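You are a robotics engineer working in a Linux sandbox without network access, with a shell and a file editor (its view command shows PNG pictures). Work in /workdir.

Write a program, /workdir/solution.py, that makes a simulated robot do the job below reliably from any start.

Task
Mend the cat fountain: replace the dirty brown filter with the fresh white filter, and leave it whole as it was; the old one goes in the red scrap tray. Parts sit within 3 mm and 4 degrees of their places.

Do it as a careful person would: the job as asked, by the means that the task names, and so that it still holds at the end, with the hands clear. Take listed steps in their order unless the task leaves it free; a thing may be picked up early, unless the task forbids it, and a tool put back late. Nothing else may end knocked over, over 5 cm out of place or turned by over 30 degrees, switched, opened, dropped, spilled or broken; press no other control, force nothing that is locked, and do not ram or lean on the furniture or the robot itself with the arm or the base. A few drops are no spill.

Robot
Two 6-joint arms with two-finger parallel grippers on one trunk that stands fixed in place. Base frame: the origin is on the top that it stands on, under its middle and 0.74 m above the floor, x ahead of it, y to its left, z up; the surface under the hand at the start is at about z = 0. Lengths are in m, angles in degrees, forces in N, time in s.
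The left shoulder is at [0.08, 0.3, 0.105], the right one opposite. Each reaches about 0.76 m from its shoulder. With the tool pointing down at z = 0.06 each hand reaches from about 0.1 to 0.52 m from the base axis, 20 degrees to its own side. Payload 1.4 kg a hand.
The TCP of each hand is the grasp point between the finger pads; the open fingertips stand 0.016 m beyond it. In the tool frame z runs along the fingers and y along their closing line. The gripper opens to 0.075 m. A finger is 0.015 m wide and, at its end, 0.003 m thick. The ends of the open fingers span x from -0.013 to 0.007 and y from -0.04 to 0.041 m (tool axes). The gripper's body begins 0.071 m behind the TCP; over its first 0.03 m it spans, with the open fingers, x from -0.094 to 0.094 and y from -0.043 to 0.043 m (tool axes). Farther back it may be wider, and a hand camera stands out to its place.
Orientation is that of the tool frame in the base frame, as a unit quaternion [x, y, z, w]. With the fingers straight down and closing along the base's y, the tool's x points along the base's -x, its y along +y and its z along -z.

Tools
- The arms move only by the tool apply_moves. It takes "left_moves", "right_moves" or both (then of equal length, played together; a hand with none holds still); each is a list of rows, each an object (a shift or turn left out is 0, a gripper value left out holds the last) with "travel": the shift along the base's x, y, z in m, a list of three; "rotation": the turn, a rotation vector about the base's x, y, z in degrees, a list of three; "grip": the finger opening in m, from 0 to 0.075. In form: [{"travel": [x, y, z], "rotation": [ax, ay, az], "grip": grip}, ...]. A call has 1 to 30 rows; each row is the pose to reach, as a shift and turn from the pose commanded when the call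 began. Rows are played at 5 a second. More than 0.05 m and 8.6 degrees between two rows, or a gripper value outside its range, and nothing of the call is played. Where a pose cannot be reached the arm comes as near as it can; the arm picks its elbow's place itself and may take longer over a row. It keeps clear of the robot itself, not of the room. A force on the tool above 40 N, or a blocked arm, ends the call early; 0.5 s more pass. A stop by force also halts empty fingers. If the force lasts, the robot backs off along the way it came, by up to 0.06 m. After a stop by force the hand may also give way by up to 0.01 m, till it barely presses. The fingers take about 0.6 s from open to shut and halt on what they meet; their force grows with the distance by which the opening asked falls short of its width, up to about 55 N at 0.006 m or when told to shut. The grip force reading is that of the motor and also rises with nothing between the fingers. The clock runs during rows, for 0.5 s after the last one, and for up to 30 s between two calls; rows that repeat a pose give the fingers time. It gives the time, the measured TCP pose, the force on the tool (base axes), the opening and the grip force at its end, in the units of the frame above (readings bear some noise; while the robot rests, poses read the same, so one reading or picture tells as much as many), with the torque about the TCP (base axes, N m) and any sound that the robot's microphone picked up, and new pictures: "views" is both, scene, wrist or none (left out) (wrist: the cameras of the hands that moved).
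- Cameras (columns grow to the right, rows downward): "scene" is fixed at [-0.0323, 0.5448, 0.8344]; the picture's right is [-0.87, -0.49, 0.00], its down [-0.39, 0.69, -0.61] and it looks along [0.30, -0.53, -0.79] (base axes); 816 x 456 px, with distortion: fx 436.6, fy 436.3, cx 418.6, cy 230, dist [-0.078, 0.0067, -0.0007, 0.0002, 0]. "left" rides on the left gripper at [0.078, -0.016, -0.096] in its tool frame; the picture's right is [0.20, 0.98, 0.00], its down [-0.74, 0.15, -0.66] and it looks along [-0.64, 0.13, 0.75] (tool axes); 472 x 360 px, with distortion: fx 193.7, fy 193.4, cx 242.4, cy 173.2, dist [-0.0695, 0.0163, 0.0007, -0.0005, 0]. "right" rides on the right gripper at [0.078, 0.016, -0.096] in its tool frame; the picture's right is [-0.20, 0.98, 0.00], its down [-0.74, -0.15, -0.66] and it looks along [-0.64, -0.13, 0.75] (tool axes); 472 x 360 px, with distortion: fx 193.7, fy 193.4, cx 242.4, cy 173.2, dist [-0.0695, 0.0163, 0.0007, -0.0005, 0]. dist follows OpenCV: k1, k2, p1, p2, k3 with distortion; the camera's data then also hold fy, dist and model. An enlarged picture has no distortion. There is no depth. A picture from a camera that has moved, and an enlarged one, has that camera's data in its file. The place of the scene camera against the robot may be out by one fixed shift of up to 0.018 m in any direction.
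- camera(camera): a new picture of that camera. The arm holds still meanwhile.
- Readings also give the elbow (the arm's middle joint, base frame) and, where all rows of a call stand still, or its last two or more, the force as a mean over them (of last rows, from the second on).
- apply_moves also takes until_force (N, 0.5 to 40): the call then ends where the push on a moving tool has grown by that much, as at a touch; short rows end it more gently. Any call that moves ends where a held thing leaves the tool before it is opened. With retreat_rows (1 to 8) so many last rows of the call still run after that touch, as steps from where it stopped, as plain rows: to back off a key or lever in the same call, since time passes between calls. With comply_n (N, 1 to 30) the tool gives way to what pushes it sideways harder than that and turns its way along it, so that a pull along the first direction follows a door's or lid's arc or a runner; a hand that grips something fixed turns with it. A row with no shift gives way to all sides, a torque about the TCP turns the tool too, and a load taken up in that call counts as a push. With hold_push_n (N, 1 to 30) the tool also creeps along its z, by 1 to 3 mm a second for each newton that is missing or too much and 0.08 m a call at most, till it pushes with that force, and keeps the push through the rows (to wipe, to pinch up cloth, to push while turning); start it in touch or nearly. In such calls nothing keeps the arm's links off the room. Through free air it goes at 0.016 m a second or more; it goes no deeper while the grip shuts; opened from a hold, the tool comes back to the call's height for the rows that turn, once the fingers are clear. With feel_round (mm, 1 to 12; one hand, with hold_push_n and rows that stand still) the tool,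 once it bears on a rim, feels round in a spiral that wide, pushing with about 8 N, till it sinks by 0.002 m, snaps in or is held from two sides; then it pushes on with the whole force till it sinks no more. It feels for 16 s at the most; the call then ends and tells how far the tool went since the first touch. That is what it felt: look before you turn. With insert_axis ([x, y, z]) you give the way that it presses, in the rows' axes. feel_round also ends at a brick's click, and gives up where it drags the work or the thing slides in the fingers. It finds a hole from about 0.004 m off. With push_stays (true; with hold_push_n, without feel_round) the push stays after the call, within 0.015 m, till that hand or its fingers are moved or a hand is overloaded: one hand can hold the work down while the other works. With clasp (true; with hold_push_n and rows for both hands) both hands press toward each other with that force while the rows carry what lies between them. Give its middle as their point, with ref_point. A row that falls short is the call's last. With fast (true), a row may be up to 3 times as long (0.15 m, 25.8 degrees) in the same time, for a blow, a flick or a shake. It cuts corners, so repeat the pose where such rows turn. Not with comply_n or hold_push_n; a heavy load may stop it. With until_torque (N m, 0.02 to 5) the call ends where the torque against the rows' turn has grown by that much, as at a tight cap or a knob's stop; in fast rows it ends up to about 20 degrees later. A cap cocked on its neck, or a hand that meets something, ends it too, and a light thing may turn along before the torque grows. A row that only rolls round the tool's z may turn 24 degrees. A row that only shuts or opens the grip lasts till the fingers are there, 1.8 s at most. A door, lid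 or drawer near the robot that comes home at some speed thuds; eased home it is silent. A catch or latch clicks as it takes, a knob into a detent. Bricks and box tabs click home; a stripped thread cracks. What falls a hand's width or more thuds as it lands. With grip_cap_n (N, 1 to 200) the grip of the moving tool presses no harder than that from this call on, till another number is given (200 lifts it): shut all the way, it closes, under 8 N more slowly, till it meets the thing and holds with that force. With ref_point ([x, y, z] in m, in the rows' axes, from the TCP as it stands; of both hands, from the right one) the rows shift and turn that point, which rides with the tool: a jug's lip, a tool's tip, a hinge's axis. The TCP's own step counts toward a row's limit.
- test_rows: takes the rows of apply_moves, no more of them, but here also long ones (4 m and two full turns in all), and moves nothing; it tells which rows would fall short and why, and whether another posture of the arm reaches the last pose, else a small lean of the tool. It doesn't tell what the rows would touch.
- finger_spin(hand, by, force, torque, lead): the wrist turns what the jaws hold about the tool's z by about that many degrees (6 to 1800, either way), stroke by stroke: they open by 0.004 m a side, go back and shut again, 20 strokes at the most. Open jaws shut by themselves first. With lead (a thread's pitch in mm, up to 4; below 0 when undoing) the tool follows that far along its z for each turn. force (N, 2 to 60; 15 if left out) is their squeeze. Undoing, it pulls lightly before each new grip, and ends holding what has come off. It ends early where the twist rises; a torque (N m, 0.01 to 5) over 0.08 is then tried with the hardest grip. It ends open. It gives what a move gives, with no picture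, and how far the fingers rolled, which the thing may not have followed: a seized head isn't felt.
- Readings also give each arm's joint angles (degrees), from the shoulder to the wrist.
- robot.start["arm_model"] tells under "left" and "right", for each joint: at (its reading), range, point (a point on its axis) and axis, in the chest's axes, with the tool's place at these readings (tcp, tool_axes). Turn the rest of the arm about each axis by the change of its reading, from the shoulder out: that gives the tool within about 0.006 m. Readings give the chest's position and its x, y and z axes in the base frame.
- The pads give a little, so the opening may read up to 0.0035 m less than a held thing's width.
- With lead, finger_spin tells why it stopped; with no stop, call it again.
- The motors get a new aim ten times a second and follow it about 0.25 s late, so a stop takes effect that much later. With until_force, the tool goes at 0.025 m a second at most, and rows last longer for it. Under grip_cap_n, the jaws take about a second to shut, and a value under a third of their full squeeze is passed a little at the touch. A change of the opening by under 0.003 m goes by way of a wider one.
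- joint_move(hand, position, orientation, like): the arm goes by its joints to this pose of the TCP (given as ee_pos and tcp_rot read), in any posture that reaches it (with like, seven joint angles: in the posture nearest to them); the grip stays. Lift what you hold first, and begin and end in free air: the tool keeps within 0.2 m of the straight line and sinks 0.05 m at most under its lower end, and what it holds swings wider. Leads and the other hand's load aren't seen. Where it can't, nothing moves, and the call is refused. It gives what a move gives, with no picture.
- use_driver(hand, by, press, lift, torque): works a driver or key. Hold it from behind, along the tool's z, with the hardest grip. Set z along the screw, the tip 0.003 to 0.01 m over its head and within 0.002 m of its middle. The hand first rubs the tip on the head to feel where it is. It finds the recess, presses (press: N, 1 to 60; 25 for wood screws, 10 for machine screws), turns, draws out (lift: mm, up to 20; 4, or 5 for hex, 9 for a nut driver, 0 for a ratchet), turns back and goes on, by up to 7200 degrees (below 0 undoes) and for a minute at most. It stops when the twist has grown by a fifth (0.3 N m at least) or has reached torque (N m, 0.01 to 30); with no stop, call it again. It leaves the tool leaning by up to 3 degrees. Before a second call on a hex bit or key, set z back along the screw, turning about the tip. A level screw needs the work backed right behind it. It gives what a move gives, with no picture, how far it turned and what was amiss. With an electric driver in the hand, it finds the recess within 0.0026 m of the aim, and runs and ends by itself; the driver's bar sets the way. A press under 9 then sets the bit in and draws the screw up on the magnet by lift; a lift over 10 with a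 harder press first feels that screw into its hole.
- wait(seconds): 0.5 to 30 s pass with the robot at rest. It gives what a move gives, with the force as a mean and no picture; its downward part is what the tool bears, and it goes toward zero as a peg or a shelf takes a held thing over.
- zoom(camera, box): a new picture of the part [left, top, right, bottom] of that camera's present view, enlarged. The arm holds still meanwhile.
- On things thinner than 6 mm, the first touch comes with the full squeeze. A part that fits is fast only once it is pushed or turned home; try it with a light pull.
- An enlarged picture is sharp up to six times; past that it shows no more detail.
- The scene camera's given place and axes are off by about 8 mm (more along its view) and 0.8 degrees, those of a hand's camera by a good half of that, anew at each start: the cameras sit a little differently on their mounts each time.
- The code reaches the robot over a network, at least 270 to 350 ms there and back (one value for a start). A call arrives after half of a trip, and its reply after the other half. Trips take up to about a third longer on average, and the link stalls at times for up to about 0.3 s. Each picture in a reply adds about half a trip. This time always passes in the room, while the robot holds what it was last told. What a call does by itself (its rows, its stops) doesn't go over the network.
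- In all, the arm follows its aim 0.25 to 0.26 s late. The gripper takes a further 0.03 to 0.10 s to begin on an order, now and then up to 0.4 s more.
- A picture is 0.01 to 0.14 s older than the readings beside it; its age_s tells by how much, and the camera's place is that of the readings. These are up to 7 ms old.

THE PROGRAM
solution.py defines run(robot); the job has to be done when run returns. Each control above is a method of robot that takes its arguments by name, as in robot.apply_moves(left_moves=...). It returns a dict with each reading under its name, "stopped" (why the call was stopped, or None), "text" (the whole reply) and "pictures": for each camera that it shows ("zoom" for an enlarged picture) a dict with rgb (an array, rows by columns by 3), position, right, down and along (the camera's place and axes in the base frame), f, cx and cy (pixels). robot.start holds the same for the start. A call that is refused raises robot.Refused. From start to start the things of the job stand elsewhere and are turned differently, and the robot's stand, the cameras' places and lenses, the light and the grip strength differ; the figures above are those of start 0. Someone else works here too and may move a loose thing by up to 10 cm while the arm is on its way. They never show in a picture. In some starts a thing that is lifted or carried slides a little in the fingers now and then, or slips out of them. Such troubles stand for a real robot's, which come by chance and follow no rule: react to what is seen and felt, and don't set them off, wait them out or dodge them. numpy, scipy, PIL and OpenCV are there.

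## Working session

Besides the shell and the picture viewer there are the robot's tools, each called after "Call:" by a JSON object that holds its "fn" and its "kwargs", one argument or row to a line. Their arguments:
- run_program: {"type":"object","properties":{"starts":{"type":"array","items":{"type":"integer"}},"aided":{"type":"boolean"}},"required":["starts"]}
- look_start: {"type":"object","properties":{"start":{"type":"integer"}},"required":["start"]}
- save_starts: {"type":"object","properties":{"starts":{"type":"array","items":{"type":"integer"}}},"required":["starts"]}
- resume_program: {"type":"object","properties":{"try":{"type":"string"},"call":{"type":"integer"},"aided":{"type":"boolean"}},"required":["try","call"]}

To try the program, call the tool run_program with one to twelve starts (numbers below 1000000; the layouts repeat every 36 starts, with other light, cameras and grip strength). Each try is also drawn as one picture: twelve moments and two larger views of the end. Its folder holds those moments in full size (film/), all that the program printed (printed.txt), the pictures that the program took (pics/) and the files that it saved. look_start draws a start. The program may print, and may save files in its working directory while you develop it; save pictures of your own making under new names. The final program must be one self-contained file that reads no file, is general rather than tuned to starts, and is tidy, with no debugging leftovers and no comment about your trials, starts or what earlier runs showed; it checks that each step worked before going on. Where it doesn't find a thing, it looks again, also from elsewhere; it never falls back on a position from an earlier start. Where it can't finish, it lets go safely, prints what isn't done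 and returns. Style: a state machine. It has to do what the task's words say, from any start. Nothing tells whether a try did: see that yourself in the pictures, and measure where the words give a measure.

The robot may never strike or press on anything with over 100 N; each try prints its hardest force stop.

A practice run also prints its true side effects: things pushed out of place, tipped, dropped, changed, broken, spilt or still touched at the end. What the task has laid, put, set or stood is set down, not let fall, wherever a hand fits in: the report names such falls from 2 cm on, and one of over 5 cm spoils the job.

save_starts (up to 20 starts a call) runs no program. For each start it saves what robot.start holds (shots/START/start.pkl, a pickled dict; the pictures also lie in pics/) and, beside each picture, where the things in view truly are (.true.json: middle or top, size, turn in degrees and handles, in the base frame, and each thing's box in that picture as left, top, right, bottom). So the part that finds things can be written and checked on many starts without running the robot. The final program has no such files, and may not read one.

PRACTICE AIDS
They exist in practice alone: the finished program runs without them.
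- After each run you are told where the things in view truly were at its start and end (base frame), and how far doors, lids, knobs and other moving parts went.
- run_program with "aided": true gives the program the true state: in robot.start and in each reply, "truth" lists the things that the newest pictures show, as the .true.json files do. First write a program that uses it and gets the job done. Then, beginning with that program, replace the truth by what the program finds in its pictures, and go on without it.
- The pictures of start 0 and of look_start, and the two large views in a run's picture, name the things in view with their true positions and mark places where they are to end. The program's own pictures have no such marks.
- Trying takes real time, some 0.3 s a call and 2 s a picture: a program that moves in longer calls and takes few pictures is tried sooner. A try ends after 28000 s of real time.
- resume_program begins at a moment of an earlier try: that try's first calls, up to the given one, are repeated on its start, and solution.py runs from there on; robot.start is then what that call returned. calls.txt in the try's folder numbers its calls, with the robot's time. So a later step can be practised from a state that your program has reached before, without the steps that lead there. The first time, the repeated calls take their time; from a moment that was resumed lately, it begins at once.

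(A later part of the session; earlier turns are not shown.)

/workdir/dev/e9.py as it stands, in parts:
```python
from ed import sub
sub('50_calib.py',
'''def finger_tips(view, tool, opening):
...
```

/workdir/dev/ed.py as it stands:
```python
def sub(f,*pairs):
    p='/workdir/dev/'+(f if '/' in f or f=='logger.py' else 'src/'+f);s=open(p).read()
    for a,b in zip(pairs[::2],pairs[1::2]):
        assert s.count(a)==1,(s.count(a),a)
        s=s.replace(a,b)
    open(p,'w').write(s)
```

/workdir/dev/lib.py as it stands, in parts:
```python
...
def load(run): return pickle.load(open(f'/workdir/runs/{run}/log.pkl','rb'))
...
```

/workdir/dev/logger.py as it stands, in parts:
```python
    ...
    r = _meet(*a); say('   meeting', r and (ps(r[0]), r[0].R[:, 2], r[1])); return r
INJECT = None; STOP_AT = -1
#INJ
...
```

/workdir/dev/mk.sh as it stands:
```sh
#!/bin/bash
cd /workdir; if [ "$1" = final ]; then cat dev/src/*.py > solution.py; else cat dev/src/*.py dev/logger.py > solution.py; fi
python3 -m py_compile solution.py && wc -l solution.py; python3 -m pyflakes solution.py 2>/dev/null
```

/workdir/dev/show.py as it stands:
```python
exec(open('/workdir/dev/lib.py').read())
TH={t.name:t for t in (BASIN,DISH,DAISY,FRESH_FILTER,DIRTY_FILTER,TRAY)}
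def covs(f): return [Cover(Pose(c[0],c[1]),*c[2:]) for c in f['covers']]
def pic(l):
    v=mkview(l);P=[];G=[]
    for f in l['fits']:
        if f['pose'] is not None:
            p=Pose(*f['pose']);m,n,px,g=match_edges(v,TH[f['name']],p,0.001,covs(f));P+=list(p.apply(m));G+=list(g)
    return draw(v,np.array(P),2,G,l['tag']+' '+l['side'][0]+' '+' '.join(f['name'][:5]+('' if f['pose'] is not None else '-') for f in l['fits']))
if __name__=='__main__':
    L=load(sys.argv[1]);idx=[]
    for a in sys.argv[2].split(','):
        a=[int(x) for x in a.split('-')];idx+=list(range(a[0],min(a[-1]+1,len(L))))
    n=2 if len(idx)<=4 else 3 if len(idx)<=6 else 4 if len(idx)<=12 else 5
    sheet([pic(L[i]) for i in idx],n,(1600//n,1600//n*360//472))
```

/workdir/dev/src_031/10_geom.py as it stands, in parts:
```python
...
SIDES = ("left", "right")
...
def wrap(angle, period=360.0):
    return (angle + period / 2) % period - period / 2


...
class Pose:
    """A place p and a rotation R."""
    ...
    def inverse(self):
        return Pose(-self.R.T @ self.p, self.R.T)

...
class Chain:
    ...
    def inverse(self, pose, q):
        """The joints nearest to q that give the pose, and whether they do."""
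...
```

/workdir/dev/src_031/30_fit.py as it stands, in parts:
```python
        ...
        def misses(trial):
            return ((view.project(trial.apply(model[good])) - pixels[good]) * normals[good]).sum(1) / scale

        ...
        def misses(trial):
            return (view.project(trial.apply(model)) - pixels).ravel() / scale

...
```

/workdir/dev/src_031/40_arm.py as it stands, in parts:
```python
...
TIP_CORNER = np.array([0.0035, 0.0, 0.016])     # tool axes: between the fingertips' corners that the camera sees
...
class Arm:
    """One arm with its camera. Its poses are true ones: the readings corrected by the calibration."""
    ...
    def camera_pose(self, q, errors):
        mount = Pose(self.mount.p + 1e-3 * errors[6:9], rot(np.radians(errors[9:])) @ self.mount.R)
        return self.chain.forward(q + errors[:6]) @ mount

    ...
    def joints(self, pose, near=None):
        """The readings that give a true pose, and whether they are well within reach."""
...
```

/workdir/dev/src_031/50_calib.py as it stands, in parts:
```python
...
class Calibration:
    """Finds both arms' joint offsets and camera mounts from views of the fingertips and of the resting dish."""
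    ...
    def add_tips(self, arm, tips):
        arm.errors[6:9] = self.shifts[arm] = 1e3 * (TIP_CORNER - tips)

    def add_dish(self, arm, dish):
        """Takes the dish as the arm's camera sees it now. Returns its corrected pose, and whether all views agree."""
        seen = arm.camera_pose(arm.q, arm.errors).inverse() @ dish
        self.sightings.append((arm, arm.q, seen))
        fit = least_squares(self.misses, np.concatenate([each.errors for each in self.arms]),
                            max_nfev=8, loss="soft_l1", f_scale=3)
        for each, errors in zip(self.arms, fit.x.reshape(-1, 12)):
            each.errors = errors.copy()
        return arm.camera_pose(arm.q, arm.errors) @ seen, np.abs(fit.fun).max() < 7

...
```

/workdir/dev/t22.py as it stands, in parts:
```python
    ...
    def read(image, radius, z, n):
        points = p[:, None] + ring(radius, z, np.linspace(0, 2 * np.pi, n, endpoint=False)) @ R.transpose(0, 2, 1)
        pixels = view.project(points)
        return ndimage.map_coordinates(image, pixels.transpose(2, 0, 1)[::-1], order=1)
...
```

Call:
{"fn": "run_program", "kwargs": {
  "starts": [200,201,202,203,204,205,206,207,208,209,210,211]
}}

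```text
start 200: the program ran to its end; ended at 591 s after 384 calls; force stops 0; side effects: none; picture: runs/032_start200/film.png
truly, at the start (base frame, m): fountain basin middle [0.318, -0.077, 0.063], turned -107.0 degrees; fresh white filter middle [0.333, -0.327, 0.013], turned -39.0 degrees; blue fountain dish middle [0.318, -0.077, 0.095], turned -107.0 degrees; daisy spout middle [0.318, -0.077, 0.13], turned -107.0 degrees; scrap tray top [0.329, 0.294, 0.004], turned -90.0 degrees; red scrap tray middle [0.329, 0.294, 0.013], turned -90.0 degrees; leaflet middle [0.607, 0.063, 0.133], turned -92.0 degrees; can of pet food middle [0.65, 0.58, 0.055], turned -82.0 degrees
truly, at the end (base frame, m): fountain basin middle [0.318, -0.077, 0.063], turned -107.0 degrees; blue fountain dish middle [0.318, -0.077, 0.095], turned -107.0 degrees; daisy spout middle [0.318, -0.077, 0.13], turned -107.0 degrees; dirty brown filter middle [0.329, 0.296, 0.017], turned -52.0 degrees; scrap tray top [0.329, 0.294, 0.004], turned -90.0 degrees; red scrap tray middle [0.329, 0.294, 0.013], turned -90.0 degrees
The fountain is whole, with the fresh filter in it; the dirty one lies in the tray.

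start 201: the program ran to its end; ended at 643 s after 456 calls; force stops 0; side effects: none; picture: runs/032_start201/film.png
truly, at the start (base frame, m): fountain basin middle [0.252, 0.017, 0.063], turned -87.0 degrees; fresh white filter middle [0.325, -0.193, 0.013], turned -173.0 degrees; blue fountain dish middle [0.252, 0.017, 0.095], turned -87.0 degrees; daisy spout middle [0.252, 0.017, 0.13], turned -87.0 degrees; scrap tray top [0.241, 0.334, 0.004], turned -115.0 degrees; red scrap tray middle [0.241, 0.334, 0.013], turned -115.0 degrees; leaflet middle [0.554, -0.052, 0.133], turned -94.0 degrees; can of pet food middle [0.65, 0.63, 0.055], turned -82.0 degrees
truly, at the end (base frame, m): fountain basin middle [0.252, 0.017, 0.063], turned -87.0 degrees; blue fountain dish middle [0.253, 0.016, 0.095], turned -88.0 degrees; daisy spout middle [0.252, 0.017, 0.13], turned -87.0 degrees; dirty brown filter middle [0.241, 0.335, 0.017], turned 3.0 degrees; scrap tray top [0.241, 0.334, 0.004], turned -115.0 degrees; red scrap tray middle [0.241, 0.334, 0.013], turned -115.0 degrees; leaflet middle [0.554, -0.052, 0.133], turned -94.0 degrees
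The fountain is whole, with the fresh filter in it; the dirty one lies in the tray.

start 202: the program ran to its end; ended at 639 s after 401 calls; force stops 0; side effects: none; picture: runs/032_start202/film.png
truly, at the start (base frame, m): fountain basin middle [0.236, 0.068, 0.063], turned -148.0 degrees; fresh white filter middle [0.226, -0.159, 0.013], turned -32.0 degrees; blue fountain dish middle [0.236, 0.068, 0.095], turned -148.0 degrees; daisy spout middle [0.236, 0.068, 0.13], turned -148.0 degrees; scrap tray top [0.373, 0.377, 0.004], turned -86.0 degrees; red scrap tray middle [0.373, 0.377, 0.013], turned -86.0 degrees; leaflet middle [0.598, 0.085, 0.133], turned -93.0 degrees
truly, at the end (base frame, m): fountain basin middle [0.236, 0.068, 0.063], turned -148.0 degrees; blue fountain dish middle [0.235, 0.067, 0.095], turned -148.0 degrees; daisy spout middle [0.236, 0.068, 0.13], turned -149.0 degrees; dirty brown filter middle [0.372, 0.378, 0.017], turned -77.0 degrees; scrap tray top [0.373, 0.378, 0.004], turned -86.0 degrees; red scrap tray middle [0.373, 0.378, 0.013], turned -86.0 degrees; leaflet middle [0.598, 0.085, 0.133], turned -93.0 degrees
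The fountain is whole, with the fresh filter in it; the dirty one lies in the tray.

start 203: the program ran to its end; ended at 600 s after 381 calls; force stops 0; side effects: none; picture: runs/032_start203/film.png
truly, at the start (base frame, m): fountain basin middle [0.219, 0.027, 0.063], turned -45.0 degrees; fresh white filter middle [0.27, -0.263, 0.013], turned -12.0 degrees; blue fountain dish middle [0.219, 0.027, 0.095], turned -45.0 degrees; daisy spout middle [0.219, 0.027, 0.13], turned -45.0 degrees; scrap tray top [0.331, 0.285, 0.004], turned -96.0 degrees; red scrap tray middle [0.331, 0.285, 0.013], turned -96.0 degrees; leaflet middle [0.556, 0.076, 0.133], turned -87.0 degrees; can of pet food middle [0.6, 0.63, 0.055], turned -82.0 degrees
truly, at the end (base frame, m): fountain basin middle [0.219, 0.027, 0.063], turned -45.0 degrees; blue fountain dish middle [0.219, 0.026, 0.095], turned -45.0 degrees; daisy spout middle [0.219, 0.027, 0.13], turned -44.0 degrees; dirty brown filter middle [0.33, 0.287, 0.017], turned 15.0 degrees; scrap tray top [0.332, 0.285, 0.004], turned -96.0 degrees; red scrap tray middle [0.332, 0.285, 0.013], turned -96.0 degrees; leaflet middle [0.556, 0.076, 0.133], turned -87.0 degrees
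The fountain is whole, with the fresh filter in it; the dirty one lies in the tray.

start 204: the program ran to its end; ended at 604 s after 381 calls; force stops 0; side effects: none; picture: runs/032_start204/film.png
truly, at the start (base frame, m): fountain basin middle [0.232, 0.041, 0.063], turned -84.0 degrees; fresh white filter middle [0.336, -0.231, 0.013], turned -88.0 degrees; blue fountain dish middle [0.232, 0.041, 0.095], turned -84.0 degrees; daisy spout middle [0.232, 0.041, 0.13], turned -84.0 degrees; scrap tray top [0.259, 0.334, 0.004], turned -113.0 degrees; red scrap tray middle [0.259, 0.334, 0.013], turned -113.0 degrees; leaflet middle [0.577, 0.019, 0.133], turned -81.0 degrees
truly, at the end (base frame, m): fountain basin middle [0.232, 0.041, 0.063], turned -84.0 degrees; blue fountain dish middle [0.231, 0.041, 0.095], turned -84.0 degrees; daisy spout middle [0.232, 0.041, 0.13], turned -83.0 degrees; dirty brown filter middle [0.258, 0.335, 0.017], turned -5.0 degrees; scrap tray top [0.259, 0.334, 0.004], turned -113.0 degrees; red scrap tray middle [0.259, 0.334, 0.013], turned -113.0 degrees
The fountain is whole, with the fresh filter in it; the dirty one lies in the tray.

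start 205: the program ran to its end; ended at 688 s after 434 calls; force stops 0; side effects: none; picture: runs/032_start205/film.png
truly, at the start (base frame, m): fountain basin middle [0.232, -0.036, 0.063], turned -121.0 degrees; fresh white filter middle [0.233, -0.311, 0.013], turned 73.0 degrees; blue fountain dish middle [0.232, -0.036, 0.095], turned -121.0 degrees; daisy spout middle [0.232, -0.036, 0.13], turned -121.0 degrees; scrap tray top [0.289, 0.228, 0.004], turned -117.0 degrees; red scrap tray middle [0.289, 0.228, 0.013], turned -117.0 degrees; leaflet middle [0.482, -0.131, 0.133], turned -94.0 degrees; can of pet food middle [0.55, 0.58, 0.055], turned -82.0 degrees
truly, at the end (base frame, m): fountain basin middle [0.232, -0.036, 0.063], turned -121.0 degrees; fresh white filter middle [0.231, -0.036, 0.069], turned 114.0 degrees; blue fountain dish middle [0.232, -0.036, 0.095], turned -121.0 degrees; daisy spout middle [0.232, -0.036, 0.13], turned -120.0 degrees; dirty brown filter middle [0.287, 0.229, 0.017], turned -76.0 degrees; scrap tray top [0.289, 0.228, 0.004], turned -117.0 degrees; red scrap tray middle [0.289, 0.228, 0.013], turned -117.0 degrees; leaflet middle [0.482, -0.131, 0.133], turned -94.0 degrees
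GRASP: the fresh filter has moved
The fountain is whole, with the fresh filter in it; the dirty one lies in the tray.

start 206: the program ran to its end; ended at 404 s after 209 calls; force stops 0; side effects: none; picture: runs/032_start206/film.png
truly, at the start (base frame, m): fountain basin middle [0.264, 0.054, 0.063], turned -95.0 degrees; fresh white filter middle [0.318, -0.22, 0.013], turned -172.0 degrees; blue fountain dish middle [0.264, 0.054, 0.095], turned -95.0 degrees; daisy spout middle [0.264, 0.054, 0.13], turned -95.0 degrees; scrap tray top [0.235, 0.324, 0.004], turned -71.0 degrees; red scrap tray middle [0.235, 0.324, 0.013], turned -71.0 degrees; leaflet middle [0.577, 0.176, 0.133], turned -76.0 degrees; can of pet food middle [0.65, 0.63, 0.055], turned -82.0 degrees
truly, at the end (base frame, m): fountain basin middle [0.264, 0.054, 0.063], turned -95.0 degrees; fresh white filter middle [0.318, -0.22, 0.013], turned -172.0 degrees; blue fountain dish middle [0.264, 0.054, 0.095], turned -95.0 degrees; daisy spout middle [0.264, 0.054, 0.13], turned -95.0 degrees; scrap tray top [0.235, 0.324, 0.004], turned -71.0 degrees; red scrap tray middle [0.235, 0.324, 0.013], turned -71.0 degrees; leaflet middle [0.577, 0.176, 0.133], turned -76.0 degrees
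CALIBRATE: the views of the dish don't agree
CALIBRATE: the views of the dish don't agree
CALIBRATE: the views of the dish don't agree
CALIBRATE: the views of the dish don't agree
CALIBRATE: the views of the dish don't agree
CALIBRATE: the views of the dish don't agree
CALIBRATE: the views of the dish don't agree
CALIBRATE: the views of the dish don't agree
Not done: daisy aside; dish aside; dirty filter into the tray; fresh filter onto the pipe; dish onto the pipe; daisy onto the pipe

start 207: the program ran to its end; ended at 611 s after 402 calls; force stops 0; side effects: none; picture: runs/032_start207/film.png
truly, at the start (base frame, m): fountain basin middle [0.265, -0.041, 0.063], turned -86.0 degrees; fresh white filter middle [0.303, -0.277, 0.013], turned -112.0 degrees; blue fountain dish middle [0.265, -0.041, 0.095], turned -86.0 degrees; daisy spout middle [0.265, -0.041, 0.13], turned -86.0 degrees; scrap tray top [0.279, 0.246, 0.004], turned -97.0 degrees; red scrap tray middle [0.279, 0.246, 0.013], turned -97.0 degrees; leaflet middle [0.596, -0.089, 0.133], turned -99.0 degrees; can of pet food middle [0.65, 0.58, 0.055], turned -82.0 degrees
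truly, at the end (base frame, m): fountain basin middle [0.265, -0.041, 0.063], turned -86.0 degrees; blue fountain dish middle [0.264, -0.04, 0.095], turned -85.0 degrees; daisy spout middle [0.265, -0.041, 0.13], turned -86.0 degrees; dirty brown filter middle [0.28, 0.247, 0.017], turned -39.0 degrees; scrap tray top [0.279, 0.246, 0.004], turned -97.0 degrees; red scrap tray middle [0.279, 0.246, 0.013], turned -97.0 degrees; leaflet middle [0.596, -0.089, 0.133], turned -99.0 degrees
GRASP: the dish has moved
The fountain is whole, with the fresh filter in it; the dirty one lies in the tray.

start 208: the program ran to its end; ended at 651 s after 414 calls; force stops 0; side effects: none; picture: runs/032_start208/film.png
truly, at the start (base frame, m): fountain basin middle [0.245, 0.063, 0.063], turned -82.0 degrees; fresh white filter middle [0.228, -0.143, 0.013], turned -12.0 degrees; blue fountain dish middle [0.245, 0.063, 0.095], turned -82.0 degrees; daisy spout middle [0.245, 0.063, 0.13], turned -82.0 degrees; scrap tray top [0.283, 0.281, 0.004], turned -87.0 degrees; red scrap tray middle [0.283, 0.281, 0.013], turned -87.0 degrees; leaflet middle [0.539, 0.157, 0.133], turned -97.0 degrees; can of pet food middle [0.65, 0.63, 0.055], turned -82.0 degrees
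truly, at the end (base frame, m): fountain basin middle [0.245, 0.063, 0.063], turned -82.0 degrees; blue fountain dish middle [0.244, 0.063, 0.095], turned -82.0 degrees; daisy spout middle [0.245, 0.063, 0.13], turned -82.0 degrees; dirty brown filter middle [0.284, 0.281, 0.017], turned -35.0 degrees; scrap tray top [0.283, 0.281, 0.004], turned -87.0 degrees; red scrap tray middle [0.283, 0.281, 0.013], turned -87.0 degrees; leaflet middle [0.539, 0.157, 0.133], turned -97.0 degrees
GRASP: the fresh filter has moved
The fountain is whole, with the fresh filter in it; the dirty one lies in the tray.

start 209: the program ran to its end; ended at 604 s after 392 calls; force stops 0; side effects: none; picture: runs/032_start209/film.png
truly, at the start (base frame, m): fountain basin middle [0.314, 0.013, 0.063], turned -92.0 degrees; fresh white filter middle [0.439, -0.253, 0.013], turned -3.0 degrees; blue fountain dish middle [0.314, 0.013, 0.095], turned -92.0 degrees; daisy spout middle [0.314, 0.013, 0.13], turned -92.0 degrees; scrap tray top [0.274, 0.334, 0.004], turned -68.0 degrees; red scrap tray middle [0.274, 0.334, 0.013], turned -68.0 degrees; leaflet middle [0.582, 0.161, 0.133], turned -105.0 degrees; can of pet food middle [0.65, 0.63, 0.055], turned -82.0 degrees
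truly, at the end (base frame, m): fountain basin middle [0.314, 0.013, 0.063], turned -92.0 degrees; blue fountain dish middle [0.313, 0.014, 0.095], turned -92.0 degrees; daisy spout middle [0.314, 0.013, 0.13], turned -93.0 degrees; dirty brown filter middle [0.274, 0.334, 0.017], turned -32.0 degrees; scrap tray top [0.275, 0.334, 0.004], turned -69.0 degrees; red scrap tray middle [0.275, 0.334, 0.013], turned -69.0 degrees; leaflet middle [0.582, 0.161, 0.133], turned -105.0 degrees
The fountain is whole, with the fresh filter in it; the dirty one lies in the tray.

start 210: the program ran to its end; ended at 637 s after 429 calls; force stops 0; side effects: none; picture: runs/032_start210/film.png
truly, at the start (base frame, m): fountain basin middle [0.271, 0.039, 0.063], turned -77.0 degrees; fresh white filter middle [0.307, -0.196, 0.013], turned 78.0 degrees; blue fountain dish middle [0.271, 0.039, 0.095], turned -77.0 degrees; daisy spout middle [0.271, 0.039, 0.13], turned -77.0 degrees; scrap tray top [0.26, 0.343, 0.004], turned -126.0 degrees; red scrap tray middle [0.26, 0.343, 0.013], turned -126.0 degrees; leaflet middle [0.567, 0.108, 0.133], turned -104.0 degrees
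truly, at the end (base frame, m): fountain basin middle [0.271, 0.039, 0.063], turned -77.0 degrees; blue fountain dish middle [0.27, 0.04, 0.095], turned -77.0 degrees; daisy spout middle [0.271, 0.039, 0.13], turned -77.0 degrees; dirty brown filter middle [0.259, 0.344, 0.017], turned -3.0 degrees; scrap tray top [0.26, 0.343, 0.004], turned -126.0 degrees; red scrap tray middle [0.26, 0.343, 0.013], turned -126.0 degrees; leaflet middle [0.567, 0.108, 0.133], turned -104.0 degrees
GRASP: the daisy has moved
The fountain is whole, with the fresh filter in it; the dirty one lies in the tray.

start 211: the program ran to its end; ended at 650 s after 492 calls; force stops 0; side effects: none; picture: runs/032_start211/film.png
truly, at the start (base frame, m): fountain basin middle [0.374, 0.211, 0.063], turned -120.0 degrees; fresh white filter middle [0.208, 0.078, 0.013], turned -139.0 degrees; blue fountain dish middle [0.374, 0.211, 0.095], turned -120.0 degrees; daisy spout middle [0.374, 0.211, 0.13], turned -120.0 degrees; scrap tray top [0.518, 0.462, 0.004], turned -158.0 degrees; red scrap tray middle [0.518, 0.462, 0.013], turned -158.0 degrees; leaflet middle [0.677, 0.094, 0.133], turned -148.0 degrees
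truly, at the end (base frame, m): fountain basin middle [0.374, 0.211, 0.063], turned -120.0 degrees; blue fountain dish middle [0.373, 0.213, 0.095], turned -120.0 degrees; daisy spout middle [0.374, 0.211, 0.13], turned -121.0 degrees; dirty brown filter middle [0.521, 0.463, 0.017], turned -84.0 degrees; scrap tray top [0.519, 0.462, 0.004], turned -158.0 degrees; red scrap tray middle [0.519, 0.462, 0.013], turned -158.0 degrees
The fountain is whole, with the fresh filter in it; the dirty one lies in the tray.
```

```bash
cd /workdir/dev; ./mk.sh; sed -i 's/^INJECT = None; STOP_AT = -1/INJECT = None; STOP_AT = 6; MOST_TROUBLES = 1/' ../solution.py; grep -n "^INJECT" ../solution.py
```

```text
1758 solution.py
1727:INJECT = None; STOP_AT = 6; MOST_TROUBLES = 1
```

Call:
{"fn": "run_program", "kwargs": {
  "starts": [206],
  "aided": true
}}

```text
start 206: the program ran to its end; ended at 105 s after 53 calls; force stops 0; side effects: none; picture: runs/033_start206/film.png
truly, at the start (base frame, m): fountain basin middle [0.264, 0.054, 0.063], turned -95.0 degrees; fresh white filter middle [0.318, -0.22, 0.013], turned -172.0 degrees; blue fountain dish middle [0.264, 0.054, 0.095], turned -95.0 degrees; daisy spout middle [0.264, 0.054, 0.13], turned -95.0 degrees; scrap tray top [0.235, 0.324, 0.004], turned -71.0 degrees; red scrap tray middle [0.235, 0.324, 0.013], turned -71.0 degrees; leaflet middle [0.577, 0.176, 0.133], turned -76.0 degrees; can of pet food middle [0.65, 0.63, 0.055], turned -82.0 degrees
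truly, at the end (base frame, m): fountain basin middle [0.264, 0.054, 0.063], turned -95.0 degrees; fresh white filter middle [0.318, -0.22, 0.013], turned -172.0 degrees; blue fountain dish middle [0.264, 0.054, 0.095], turned -95.0 degrees; daisy spout middle [0.264, 0.054, 0.13], turned -95.0 degrees; scrap tray top [0.235, 0.324, 0.004], turned -71.0 degrees; red scrap tray middle [0.235, 0.324, 0.013], turned -71.0 degrees; leaflet middle [0.577, 0.176, 0.133], turned -76.0 degrees
CALIBRATE: the views of the dish don't agree
CALIBRATE: the views of the dish don't agree
Not done: daisy aside; dish aside; dirty filter into the tray; fresh filter onto the pipe; dish onto the pipe; daisy onto the pipe
```

```bash
cd /workdir/runs; cut -c1-200 033_start206/log.txt
```

```text
WAKE ('daisy', 'aside')  call 0 t=0
   tips left [-9.5  1.1 10.3]
   tips right [-3.   0.2  3.2]
CALIBRATE ('daisy', 'aside')  call 12 t=20
   #7 l dish~: [269.3  54.3  89.4] tilt 3.1 yaw 4.3 d=[-14.7   6.3   9.4]  [true [264, 54] z 80 tilt 0 yaw -95.0]
   #8 l dish~: [265.2  38.2  93.1] tilt 3.7 yaw 3.9 d=[ -4.1 -16.2   3.7]  [true [264, 54] z 80 tilt 0 yaw -95.0]
   cal left [ 0.   0.7  0.6  1.7  1.1 -0.3 -9.5  1.1 10.2 -0.3  0.3  0.1] worst 2.0
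   #9 l dish~: [257.6  49.1  80.4] tilt 0.5 yaw 3.9 d=[ 1.3 -3.1  0.4]  [true [264, 54] z 80 tilt 0 yaw -95.0]
   cal left [ 0.   0.3  1.   2.3  1.5  0.5 -9.4  1.1 10.2 -0.2 -0.1  0.1] worst 2.0
   #10 l dish~: [254.5  51.7  82.6] tilt 0.4 yaw 4.9 d=[-0.9 -1.5  1.9]  [true [264, 54] z 80 tilt 0 yaw -95.0]
   cal left [ 0.  -0.4  1.9  2.4  1.7  1.2 -9.4  1.1 10.2 -0.1 -0.2  0. ] worst 2.1
   watch left [-10.   12.6  26. ] gap 0.332
   #11 l dish~: [257.5  57.6  80.3] tilt 0.1 yaw 6.0 d=[ 4.7  1.2 -1.2]  [true [264, 54] z 80 tilt 0 yaw -95.0]
   cal left [ 0.  -0.4  1.9  2.4  1.5  0.8 -9.4  1.  10.2 -0.2 -0.2  0.1] worst 3.2
   #12 r dish~: [264.5  23.2  72.8] tilt 4.6 yaw 0.4 d=[  8.1 -33.4  -7.6]  [true [264, 54] z 80 tilt 0 yaw -95.0]
   cal right [ 3.   0.  -1.  -2.1  0.6 -1.2 -3.   0.4  3.3  0.7 -0.5 -1.2] worst 9.3
  TROUBLE Trouble("the views of the dish don't agree")
WAKE ('daisy', 'aside')  call 26 t=48
   tips left [-9.5  1.1 10.3]
   tips right [-3.1  0.2  3.3]
CALIBRATE ('daisy', 'aside')  call 38 t=69
   #19 l dish: [260.2  32.9  90.3] tilt 4.0 yaw 3.9 d=[-4.3  9.8 17.5]  [true [264, 54] z 80 tilt 0 yaw -95.0]
   #20 l dish~: [266.6  38.9  92.6] tilt 3.7 yaw 4.3 d=[6.4 6.  2.3]  [true [264, 54] z 80 tilt 0 yaw -95.0]
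   cal left [-0.   0.7  0.7  2.   1.3 -0.3 -9.5  1.1 10.2 -0.3  0.3  0.1] worst 2.5
   #21 l dish~: [257.4  52.   80.1] tilt 0.0 yaw 3.9 d=[-0.6 -4.6  0.7]  [true [264, 54] z 80 tilt 0 yaw -95.0]
   cal left [ 0.  -0.2  1.6  2.2  1.2 -0.6 -9.4  1.1 10.2 -0.1 -0.1  0.1] worst 2.0
   #22 l dish~: [254.   52.3  82. ] tilt 0.4 yaw 3.8 d=[ 0.  -2.6  1.5]  [true [264, 54] z 80 tilt 0 yaw -95.0]
   cal left [ 0.  -1.1  2.6  2.3  1.4  0.6 -9.4  1.  10.2 -0.2 -0.2  0.1] worst 2.0
   watch left [-9.8 12.4 26. ] gap 0.334
   #23 l dish~: [254.8  58.5  78.5] tilt 0.1 yaw 5.4 d=[ 3.2 -0.1 -2.4]  [true [264, 54] z 80 tilt 0 yaw -95.0]
   cal left [ 0.  -0.6  2.1  2.4  1.3  0.6 -9.4  1.  10.2 -0.2 -0.3  0.1] worst 2.5
   #24 r dish~: [265.   22.5  73. ] tilt 4.6 yaw 0.4 d=[  9.6 -34.5  -6.9]  [true [264, 54] z 80 tilt 0 yaw -95.0]
   cal right [ 2.9  0.5 -0.8 -2.   0.5 -1.2 -3.1  0.4  3.4  0.6 -0.4 -1.1] worst 11.3
  TROUBLE Trouble("the views of the dish don't agree")
GIVE_UP ('daisy', 'aside')  call 52 t=99
END call 53 t=105 pictures 25
```

```bash
cd /workdir/dev; cat lib.py; ls ../runs/033_start206/pics | head -20; cat ../runs/033_start206/pics/*zoom*.json | head -c 900; echo; ls ../shots | tr '\n' ' '; sed -n 1,30p t15.py
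```

```text
import glob,pickle,os,time,json,sys
for _f in sorted(glob.glob('/workdir/dev/src/*.py')): exec(compile(open(_f).read(),_f,'exec'))
np.set_printoptions(suppress=True,linewidth=170,precision=1)
def mkview(l):
    K=l['K'];R=l['R'];rgb=l['rgb']
    if rgb.ndim==1: rgb=cv2.imdecode(rgb,1)
    v=View(dict(rgb=rgb,position=l['p'],right=R[:,0],down=R[:,1],along=R[:,2],f=K[0,0],fy=K[1,1],cx=K[0,2],cy=K[1,2],dist=l['dist']))
    if l.get('tp') is not None: v.tool=Pose(l['tp'],l['tR']);v.opening=l['w']
    return v
def load(run): return pickle.load(open(f'/workdir/runs/{run}/log.pkl','rb'))
def byTag(L,t): return mkview([l for l in L if l['tag']==t][-1])
def draw(v,pts,k=2,cols=None,text=None):
    im=cv2.resize(v.rgb[:,:,::-1].astype(np.uint8),None,fx=k,fy=k,interpolation=cv2.INTER_CUBIC)
    for i,u in enumerate(v.project(pts) if len(pts) else []):
        if abs(u).max()<5000: cv2.circle(im,tuple(np.round((u+0.5)*k-0.5).astype(int).tolist()),1,(0,0,255) if cols is None or not cols[i] else (0,255,0),-1)
    if text: cv2.putText(im,text,(4,14*k),0,0.45*k,(255,0,255),k)
    return im
def drawfit(v,thing,pose,covers=(),k=2,text=None):
    if pose is None: return draw(v,[],k,text=(text or '')+' NONE')
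    m,n,px,g=match_edges(v,thing,pose,0.001,covers)
    return draw(v,pose.apply(m),k,g,text)
def sheet(ims,n,size=None,name='a.jpg'):
    size=size or ims[0].shape[1::-1]
    ims=[cv2.resize(i,size,interpolation=cv2.INTER_AREA) for i in ims]
    while len(ims)%n: ims.append(0*ims[0])
    cv2.imwrite('/workdir/dev/'+name,np.vstack([np.hstack(ims[i:i+n]) for i in range(0,len(ims),n)]),[1,90])
000_left.json
000_left.png
000_right.json
000_right.png
000_scene.json
000_scene.png
001_zoom.json
001_zoom.png
005_zoom.json
005_zoom.png
007_zoom.json
007_zoom.png
008_zoom.json
008_zoom.png
012_zoom.json
012_zoom.png
015_zoom.json
015_zoom.png
016_left.json
016_left.png
{"position": [0.3215, 0.2783, 0.2073], "right": [-0.2068, 0.9783, -0.0081], "down": [0.7442, 0.1627, 0.6479], "along": [0.6352, 0.128, -0.7618], "f": 536.3, "cx": 245.6, "cy": 225.2, "age_s": 0.033}{"position": [0.1192, 0.2467, 0.2788], "right": [0.3189, 0.9456, -0.0638], "down": [0.5145, -0.1162, 0.8496], "along": [0.796, -0.3037, -0.5236], "f": 536.3, "cx": 245.6, "cy": 225.2, "age_s": 0.048}{"position": [0.1382, 0.2857, 0.2774], "right": [-0.189, 0.9807, -0.0494], "down": [0.5274, 0.1438, 0.8374], "along": [0.8283, 0.1322, -0.5443], "f": 536.3, "cx": 245.6, "cy": 225.2, "age_s": 0.049}{"position": [0.3212, -0.2789, 0.2227], "right": [0.207, 0.9783, 0.0095], "down": [0.7461, -0.1642, 0.6453], "along": [0.6328, -0.1264, -0.7639], "f": 544.2, "cx": 228.0, "cy": 228.8, "age_s": 0.03}{"position": [0.1191, -0.2488, 0.2807], "right": [-0.3184, 0.9457, 0.0654], "down": [0.5087, 0.1123, 0.8536
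0 1 10 11 12 13 14 15 16 18 19 2 20 21 22 23 24 25 26 27 28 29 3 30 31 32 33 34 35 4 5 6 7 8 9 # re-measures every logged outline fit and compares with the logged result
__name__='x';exec(open('/workdir/dev/show.py').read())
from multiprocessing import Pool
def one(run):
    out=[]
    for i,l in enumerate(load(run)):
        fs=[f for f in l['fits'] if f['name']!='dish']
        if not fs: continue
        v=mkview(l)
        for f in fs:
            p=measure(v,TH[f['name']],Pose(*f['guess']),f['rough'],covs(f));o=f['pose'] and Pose(*f['pose'])
            out.append((run,i,l['tag'].split()[1],f['name'],f['rough'],o,p))
    return out
runs=[os.path.basename(r) for a in sys.argv[1:] for r in sorted(glob.glob('/workdir/runs/'+a+'*'))]
R=sum(map(one,runs),[])
C=Counter();D={}
for run,i,tag,name,rough,o,p in R:
    C[name,bool(o),bool(p)]+=1
    if o and p:
        d=(p.p-o.p)*1e3;D.setdefault(name,[]).append(norm(d))
        if norm(d[:2])>(4 if name=='tray' else 1): print('moved',run,i,tag,name,rough,d,'%.1f %.1f'%(o.tilt,p.tilt),'yaw %.0f %.0f'%(o.yaw,p.yaw))
    elif o: print('LOST',run,i,tag,name,rough)
print(sorted(C.items()))
for k,v in D.items(): print(k,np.round(np.percentile(v,[50,90,99]),2).tolist())
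print([(run[4:],i,name[:5]) for run,i,tag,name,rough,o,p in R if not p and tag not in('survey',)][:60])
```

Call:
{"fn": "save_starts", "kwargs": {
  "starts": [206]
}}

```text
shots/206: start.pkl, pics/000_scene.true.json, pics/000_right.true.json, pics/000_left.true.json
```

```bash
cd /workdir/dev; cat > t39.py <<'P'
# collects the calibration sightings of all logged runs
exec(open('/workdir/dev/lib.py').read())
import re
S=pickle.load(open('/workdir/shots/206/start.pkl','rb'))
class R0: start=S
OUT={}
for d in sorted(glob.glob('/workdir/runs/0*_start*')):
    run=os.path.basename(d)
    if int(run[:3])<13 or not os.path.exists(d+'/log.pkl'): continue
    L=load(run); txt=open(d+'/log.txt').read()
    js=[f for f in sorted(glob.glob(d+'/pics/*.json')) if not os.path.basename(f).startswith('000') and 'true' not in f]
    if len(js)!=len(L): print('skip',run,len(js),len(L)); continue
    arms={s:Arm(R0,s) for s in SIDES}
    for s in SIDES:
        l=next(l for l in L if l['side']==s); arms[s].mount=Pose(l['tp'],l['tR']).inverse()@Pose(l['p'],l['R'])
    sess=[]; last=None
    for line in txt.split('\n'):
        if line.startswith('WAKE'): sess.append(dict(tips={},views=[],mounts={s:(arms[s].mount.p,arms[s].mount.R) for s in SIDES}))
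        m=re.match(r'\s+tips (\w+) \[(.*)\]',line)
        if m: sess[-1]['tips'][m[1]]=np.array(m[2].split(),float)
        m=re.match(r'\s+#(\d+) \w dish',line)
        if m: last=int(m[1])
        m=re.match(r'\s+cal (\w+) .* worst (.*)',line)
        if m:
            l=L[last]; j=json.load(open(js[last])); a=arms[m[1]]
            raw=Pose(j['position'],Rotation.from_matrix(np.array([j['right'],j['down'],j['along']]).T).as_matrix())
            tool=raw@a.mount.inverse(); q,ok=a.joints(tool)
            seen=Pose(l['p'],l['R']).inverse()@Pose(*l['fits'][-1]['pose'])
            t=(l.get('truth') or {}).get('blue fountain dish')
            sess[-1]['views'].append((m[1],q,seen.p,seen.R,float(m[2]),t and (t['centre'],t['yaw'])))
    OUT[run]=sess
pickle.dump(OUT,open('calib.pkl','wb')); print(len(OUT))
P
python3 t39.py
cat > t40.py <<'P'
exec(open('/workdir/dev/lib.py').read())
S=pickle.load(open('/workdir/shots/206/start.pkl','rb'))
class R0: start=S
D=pickle.load(open('calib.pkl','rb'))
def setup(s):
    arms=[Arm(R0,x) for x in SIDES]
    c=Calibration(arms)
    for a in arms: a.mount=Pose(*s['mounts'][a.side]); c.add_tips(a,TIP_CORNER-1e-3*s['tips'][a.side])
    return arms,c
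def feed(c,arms,v):
    a=arms[v[0]=='right']; a.q=v[1]
    return c.add_dish(a,a.camera_pose(a.q,a.errors)@Pose(v[2],v[3]))
if __name__=='__main__':
  for s in D['033_start206']:
    arms,c=setup(s)
    for v in s['views']:
        feed(c,arms,v); x=np.concatenate([a.errors for a in arms]); r=c.misses(x); print(v[0],v[4],'%.1f'%np.abs(r).max(),np.abs(r).argmax(),len(r))
    for loss in ('soft_l1','linear'):
        f=least_squares(c.misses,x,loss=loss,f_scale=3); print(loss,f.nfev,f.cost,f.x.reshape(2,12),f.fun[24:],sep='\n')
  print(sorted((max(v[4] for v in s[0]['views']),k) for k,s in D.items())[-25:])
P
python3 t40.py
```

```text
150
left 2.0 2.0 8 36
left 2.0 2.0 8 42
left 2.1 2.2 30 48
left 3.2 3.2 51 54
right 9.3 9.2 43 60
soft_l1
10
27.438955713105557
[[-1.3 -0.3  1.8  2.4  1.5  0.8 -9.4  1.  10.2 -0.1 -0.2  0.1]
 [ 4.9  0.4  0.6 -4.   2.8 -2.  -3.   0.2  3.2  0.1 -0.  -0.1]]
[ 0.2 -0.2 -0.2  0.1  0.  -0.  -2.   1.5 -1.1  0.3  1.   1.2  1.4 -0.1  1.8  0.5  0.4 -0.2  0.1  0.3  0.  -1.4  1.2 -0.9 -0.8 -0.4 -0.8 -0.9 -1.  -0.1  3.2  0.3  1.9
 -0.  -0.  -0.1]
linear
4
29.922625603857302
[[-1.4 -0.3  1.8  2.4  1.5  0.8 -9.4  1.  10.2 -0.1 -0.2  0.1]
 [ 4.7  0.4  0.5 -4.   2.7 -2.3 -3.   0.2  3.2  0.1 -0.  -0.1]]
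[ 0.3 -0.2 -0.2  0.1  0.1 -0.  -1.9  1.5 -1.1  0.3  1.1  1.2  1.5 -0.   1.8  0.7  0.4 -0.3  0.1  0.3  0.  -1.5  1.2 -0.9 -0.8 -0.4 -0.8 -1.  -1.1 -0.1  3.1  0.4  1.8
  0.1 -0.1 -0. ]
left 2.5 2.6 32 36
left 2.0 2.0 8 42
left 2.0 2.0 8 48
left 2.5 2.5 43 54
right 11.3 11.3 43 60
soft_l1
8
26.365337382076977
[[-1.3 -0.5  2.1  2.4  1.4  0.5 -9.4  1.  10.2 -0.2 -0.2  0.1]
 [ 5.   0.7  0.3 -4.   2.8 -1.8 -3.1  0.2  3.3  0.1 -0.  -0.1]]
[ 0.3 -0.2 -0.2  0.   0.1 -0.  -1.1  1.2 -1.1  0.5  1.6  1.3  1.3 -0.5  1.4  0.  -0.  -0.5  0.1  0.3 -0.  -0.3  2.6  0.3 -1.4 -0.7 -1.4 -0.8 -1.1 -0.4  2.5 -0.6  1.4
  0.  -0.2  0. ]
linear
6
28.48777240406923
[[-1.5 -0.5  2.1  2.4  1.3  0.6 -9.4  1.  10.2 -0.2 -0.3  0.1]
 [ 4.8  0.8  0.1 -4.   2.7 -2.  -3.1  0.2  3.3  0.1 -0.  -0.1]]
[ 0.3 -0.2 -0.2  0.   0.1 -0.  -1.1  1.2 -1.1  0.5  1.6  1.3  1.3 -0.5  1.3  0.  -0.  -0.5  0.1  0.3 -0.  -0.3  2.5  0.3 -1.5 -0.7 -1.4 -0.8 -1.1 -0.4  2.4 -0.6  1.5
  0.1 -0.1  0. ]
[(3.6, '025_start4'), (3.6, '025_start6'), (3.6, '029_start6'), (3.6, '030_start9'), (3.7, '013_start12'), (3.7, '015_start10'), (3.7, '015_start12'), (3.7, '015_start9'), (3.7, '018_start9'), (3.7, '021_start9'), (3.7, '025_start9'), (3.8, '013_start71'), (3.8, '023_start4'), (3.8, '031_start150'), (3.9, '019_start114'), (3.9, '019_start116'), (3.9, '021_start10'), (3.9, '023_start10'), (3.9, '031_start143'), (4.0, '014_start71'), (4.1, '030_start10'), (4.2, '016_start107'), (4.4, '029_start8'), (4.7, '013_start44'), (9.3, '033_start206')]
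```

```bash
cd /workdir/dev; cat > t41.py <<'P'
__name__='x';exec(open('/workdir/dev/t40.py').read())
from multiprocessing import Pool
def one(k):
    s=D[k][0]; arms,c=setup(s); w=[];t0=time.time()
    for v in s['views']:
        feed(c,arms,v); x=np.concatenate([a.errors for a in arms]); w.append(np.abs(c.misses(x)).max())
    yaw={}
    for v in s['views']:
        a=arms[v[0]=='right']; yaw.setdefault(v[0],(a.camera_pose(v[1],np.zeros(12))@Pose(v[2],v[3])).yaw)
    return k,max(w),x,time.time()-t0,wrap(yaw['left']-yaw.get('right',0),20)
if True:
    keys=list({k.split('_')[1]:k for k in D}.values())
    R=[one(k) for k in keys]
    pickle.dump(R,open(sys.argv[1],'wb'))
    print(len(R),'worst',np.percentile([r[1] for r in R],[50,90,100]),'time',np.percentile([r[3] for r in R],[50,100]))
    print('errors std',np.std([r[2] for r in R],0).reshape(2,12),'max',np.abs([r[2] for r in R]).max(0).reshape(2,12),sep='\n')
    print('yaw diff',np.sort([r[4] for r in R]))
P
python3 t41.py cal_old.pkl
python3 - <<'P'
from ed import sub
sub('50_calib.py','''        fit = least_squares(self.misses, np.concatenate([each.errors for each in self.arms]),
                            max_nfev=8, loss="soft_l1", f_scale=3)
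''','''        fit = least_squares(self.misses, np.concatenate([each.errors for each in self.arms]), method="lm", ftol=1e-4)
''')
P
python3 t41.py cal_new.pkl
python3 - <<'P'
import pickle,numpy as np
np.set_printoptions(suppress=True,precision=2,linewidth=170)
a,b=(pickle.load(open(f,'rb')) for f in ('cal_old.pkl','cal_new.pkl'))
d=np.array([np.abs(x[2]-y[2]).max() for x,y in zip(a,b)]); print(np.percentile(d,[50,90,100]),[(x[0],round(float(e),2)) for x,e in zip(a,d) if e>0.3])
P
```

```text
88 worst [2.7 3.8 9.2] time [1.6 2.2]
errors std
[[1.5 0.4 0.6 1.9 1.5 1.7 3.9 2.5 4.9 0.1 0.2 0.1]
 [1.3 0.3 0.5 1.7 1.1 2.4 4.5 3.2 4.7 0.2 0.2 0.2]]
max
[[ 3.9  1.   2.5  4.7  3.6  4.8  9.5  6.7 14.4  0.7  0.5  0.4]
 [ 3.7  1.1  2.4  5.   3.   6.9 13.2  8.  11.4  0.7  0.5  1.2]]
yaw diff [-5.6 -5.4 -4.7 -4.1 -3.9 -3.7 -3.4 -3.3 -3.1 -3.1 -3.1 -3.1 -3.  -3.  -3.  -2.9 -2.8 -2.6 -2.6 -2.2 -2.2 -2.1 -1.9 -1.9 -1.7 -1.2 -1.  -0.9 -0.6 -0.5 -0.5 -0.5 -0.4
 -0.3 -0.2 -0.2 -0.1 -0.1 -0.1 -0.  -0.   0.1  0.2  0.4  0.4  0.4  0.4  0.5  0.5  0.5  0.7  0.8  0.8  0.9  1.   1.   1.   1.1  1.1  1.1  1.2  1.3  1.4  1.5  1.6  1.6
  1.6  1.9  1.9  2.1  2.1  2.2  2.2  2.3  2.3  2.4  2.6  2.7  2.7  2.8  2.9  3.   3.2  3.3  3.3  3.5  5.5  5.9]
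88 worst [2.6 3.5 4.2] time [1.1 1.4]
errors std
[[1.5 0.5 0.6 1.9 1.5 1.7 3.9 2.5 4.9 0.2 0.2 0.1]
 [1.3 0.3 0.4 1.7 1.1 2.4 4.5 3.2 4.7 0.2 0.2 0.2]]
max
[[ 3.8  0.9  2.4  4.8  3.6  4.8  9.4  6.7 14.4  0.7  0.6  0.4]
 [ 4.7  1.1  2.4  5.   3.   6.8 13.1  8.  11.4  0.7  0.5  0.9]]
yaw diff [-5.6 -5.4 -4.7 -4.1 -3.9 -3.7 -3.4 -3.3 -3.1 -3.1 -3.1 -3.1 -3.  -3.  -3.  -2.9 -2.8 -2.6 -2.6 -2.2 -2.2 -2.1 -1.9 -1.9 -1.7 -1.2 -1.  -0.9 -0.6 -0.5 -0.5 -0.5 -0.4
 -0.3 -0.2 -0.2 -0.1 -0.1 -0.1 -0.  -0.   0.1  0.2  0.4  0.4  0.4  0.4  0.5  0.5  0.5  0.7  0.8  0.8  0.9  1.   1.   1.   1.1  1.1  1.1  1.2  1.3  1.4  1.5  1.6  1.6
  1.6  1.9  1.9  2.1  2.1  2.2  2.2  2.3  2.3  2.4  2.6  2.7  2.7  2.8  2.9  3.   3.2  3.3  3.3  3.5  5.5  5.9]
[0.05 0.09 2.11] [('033_start206', 2.11)]
```

```bash
cd /workdir/dev; ./mk.sh
```

```text
1757 solution.py
```

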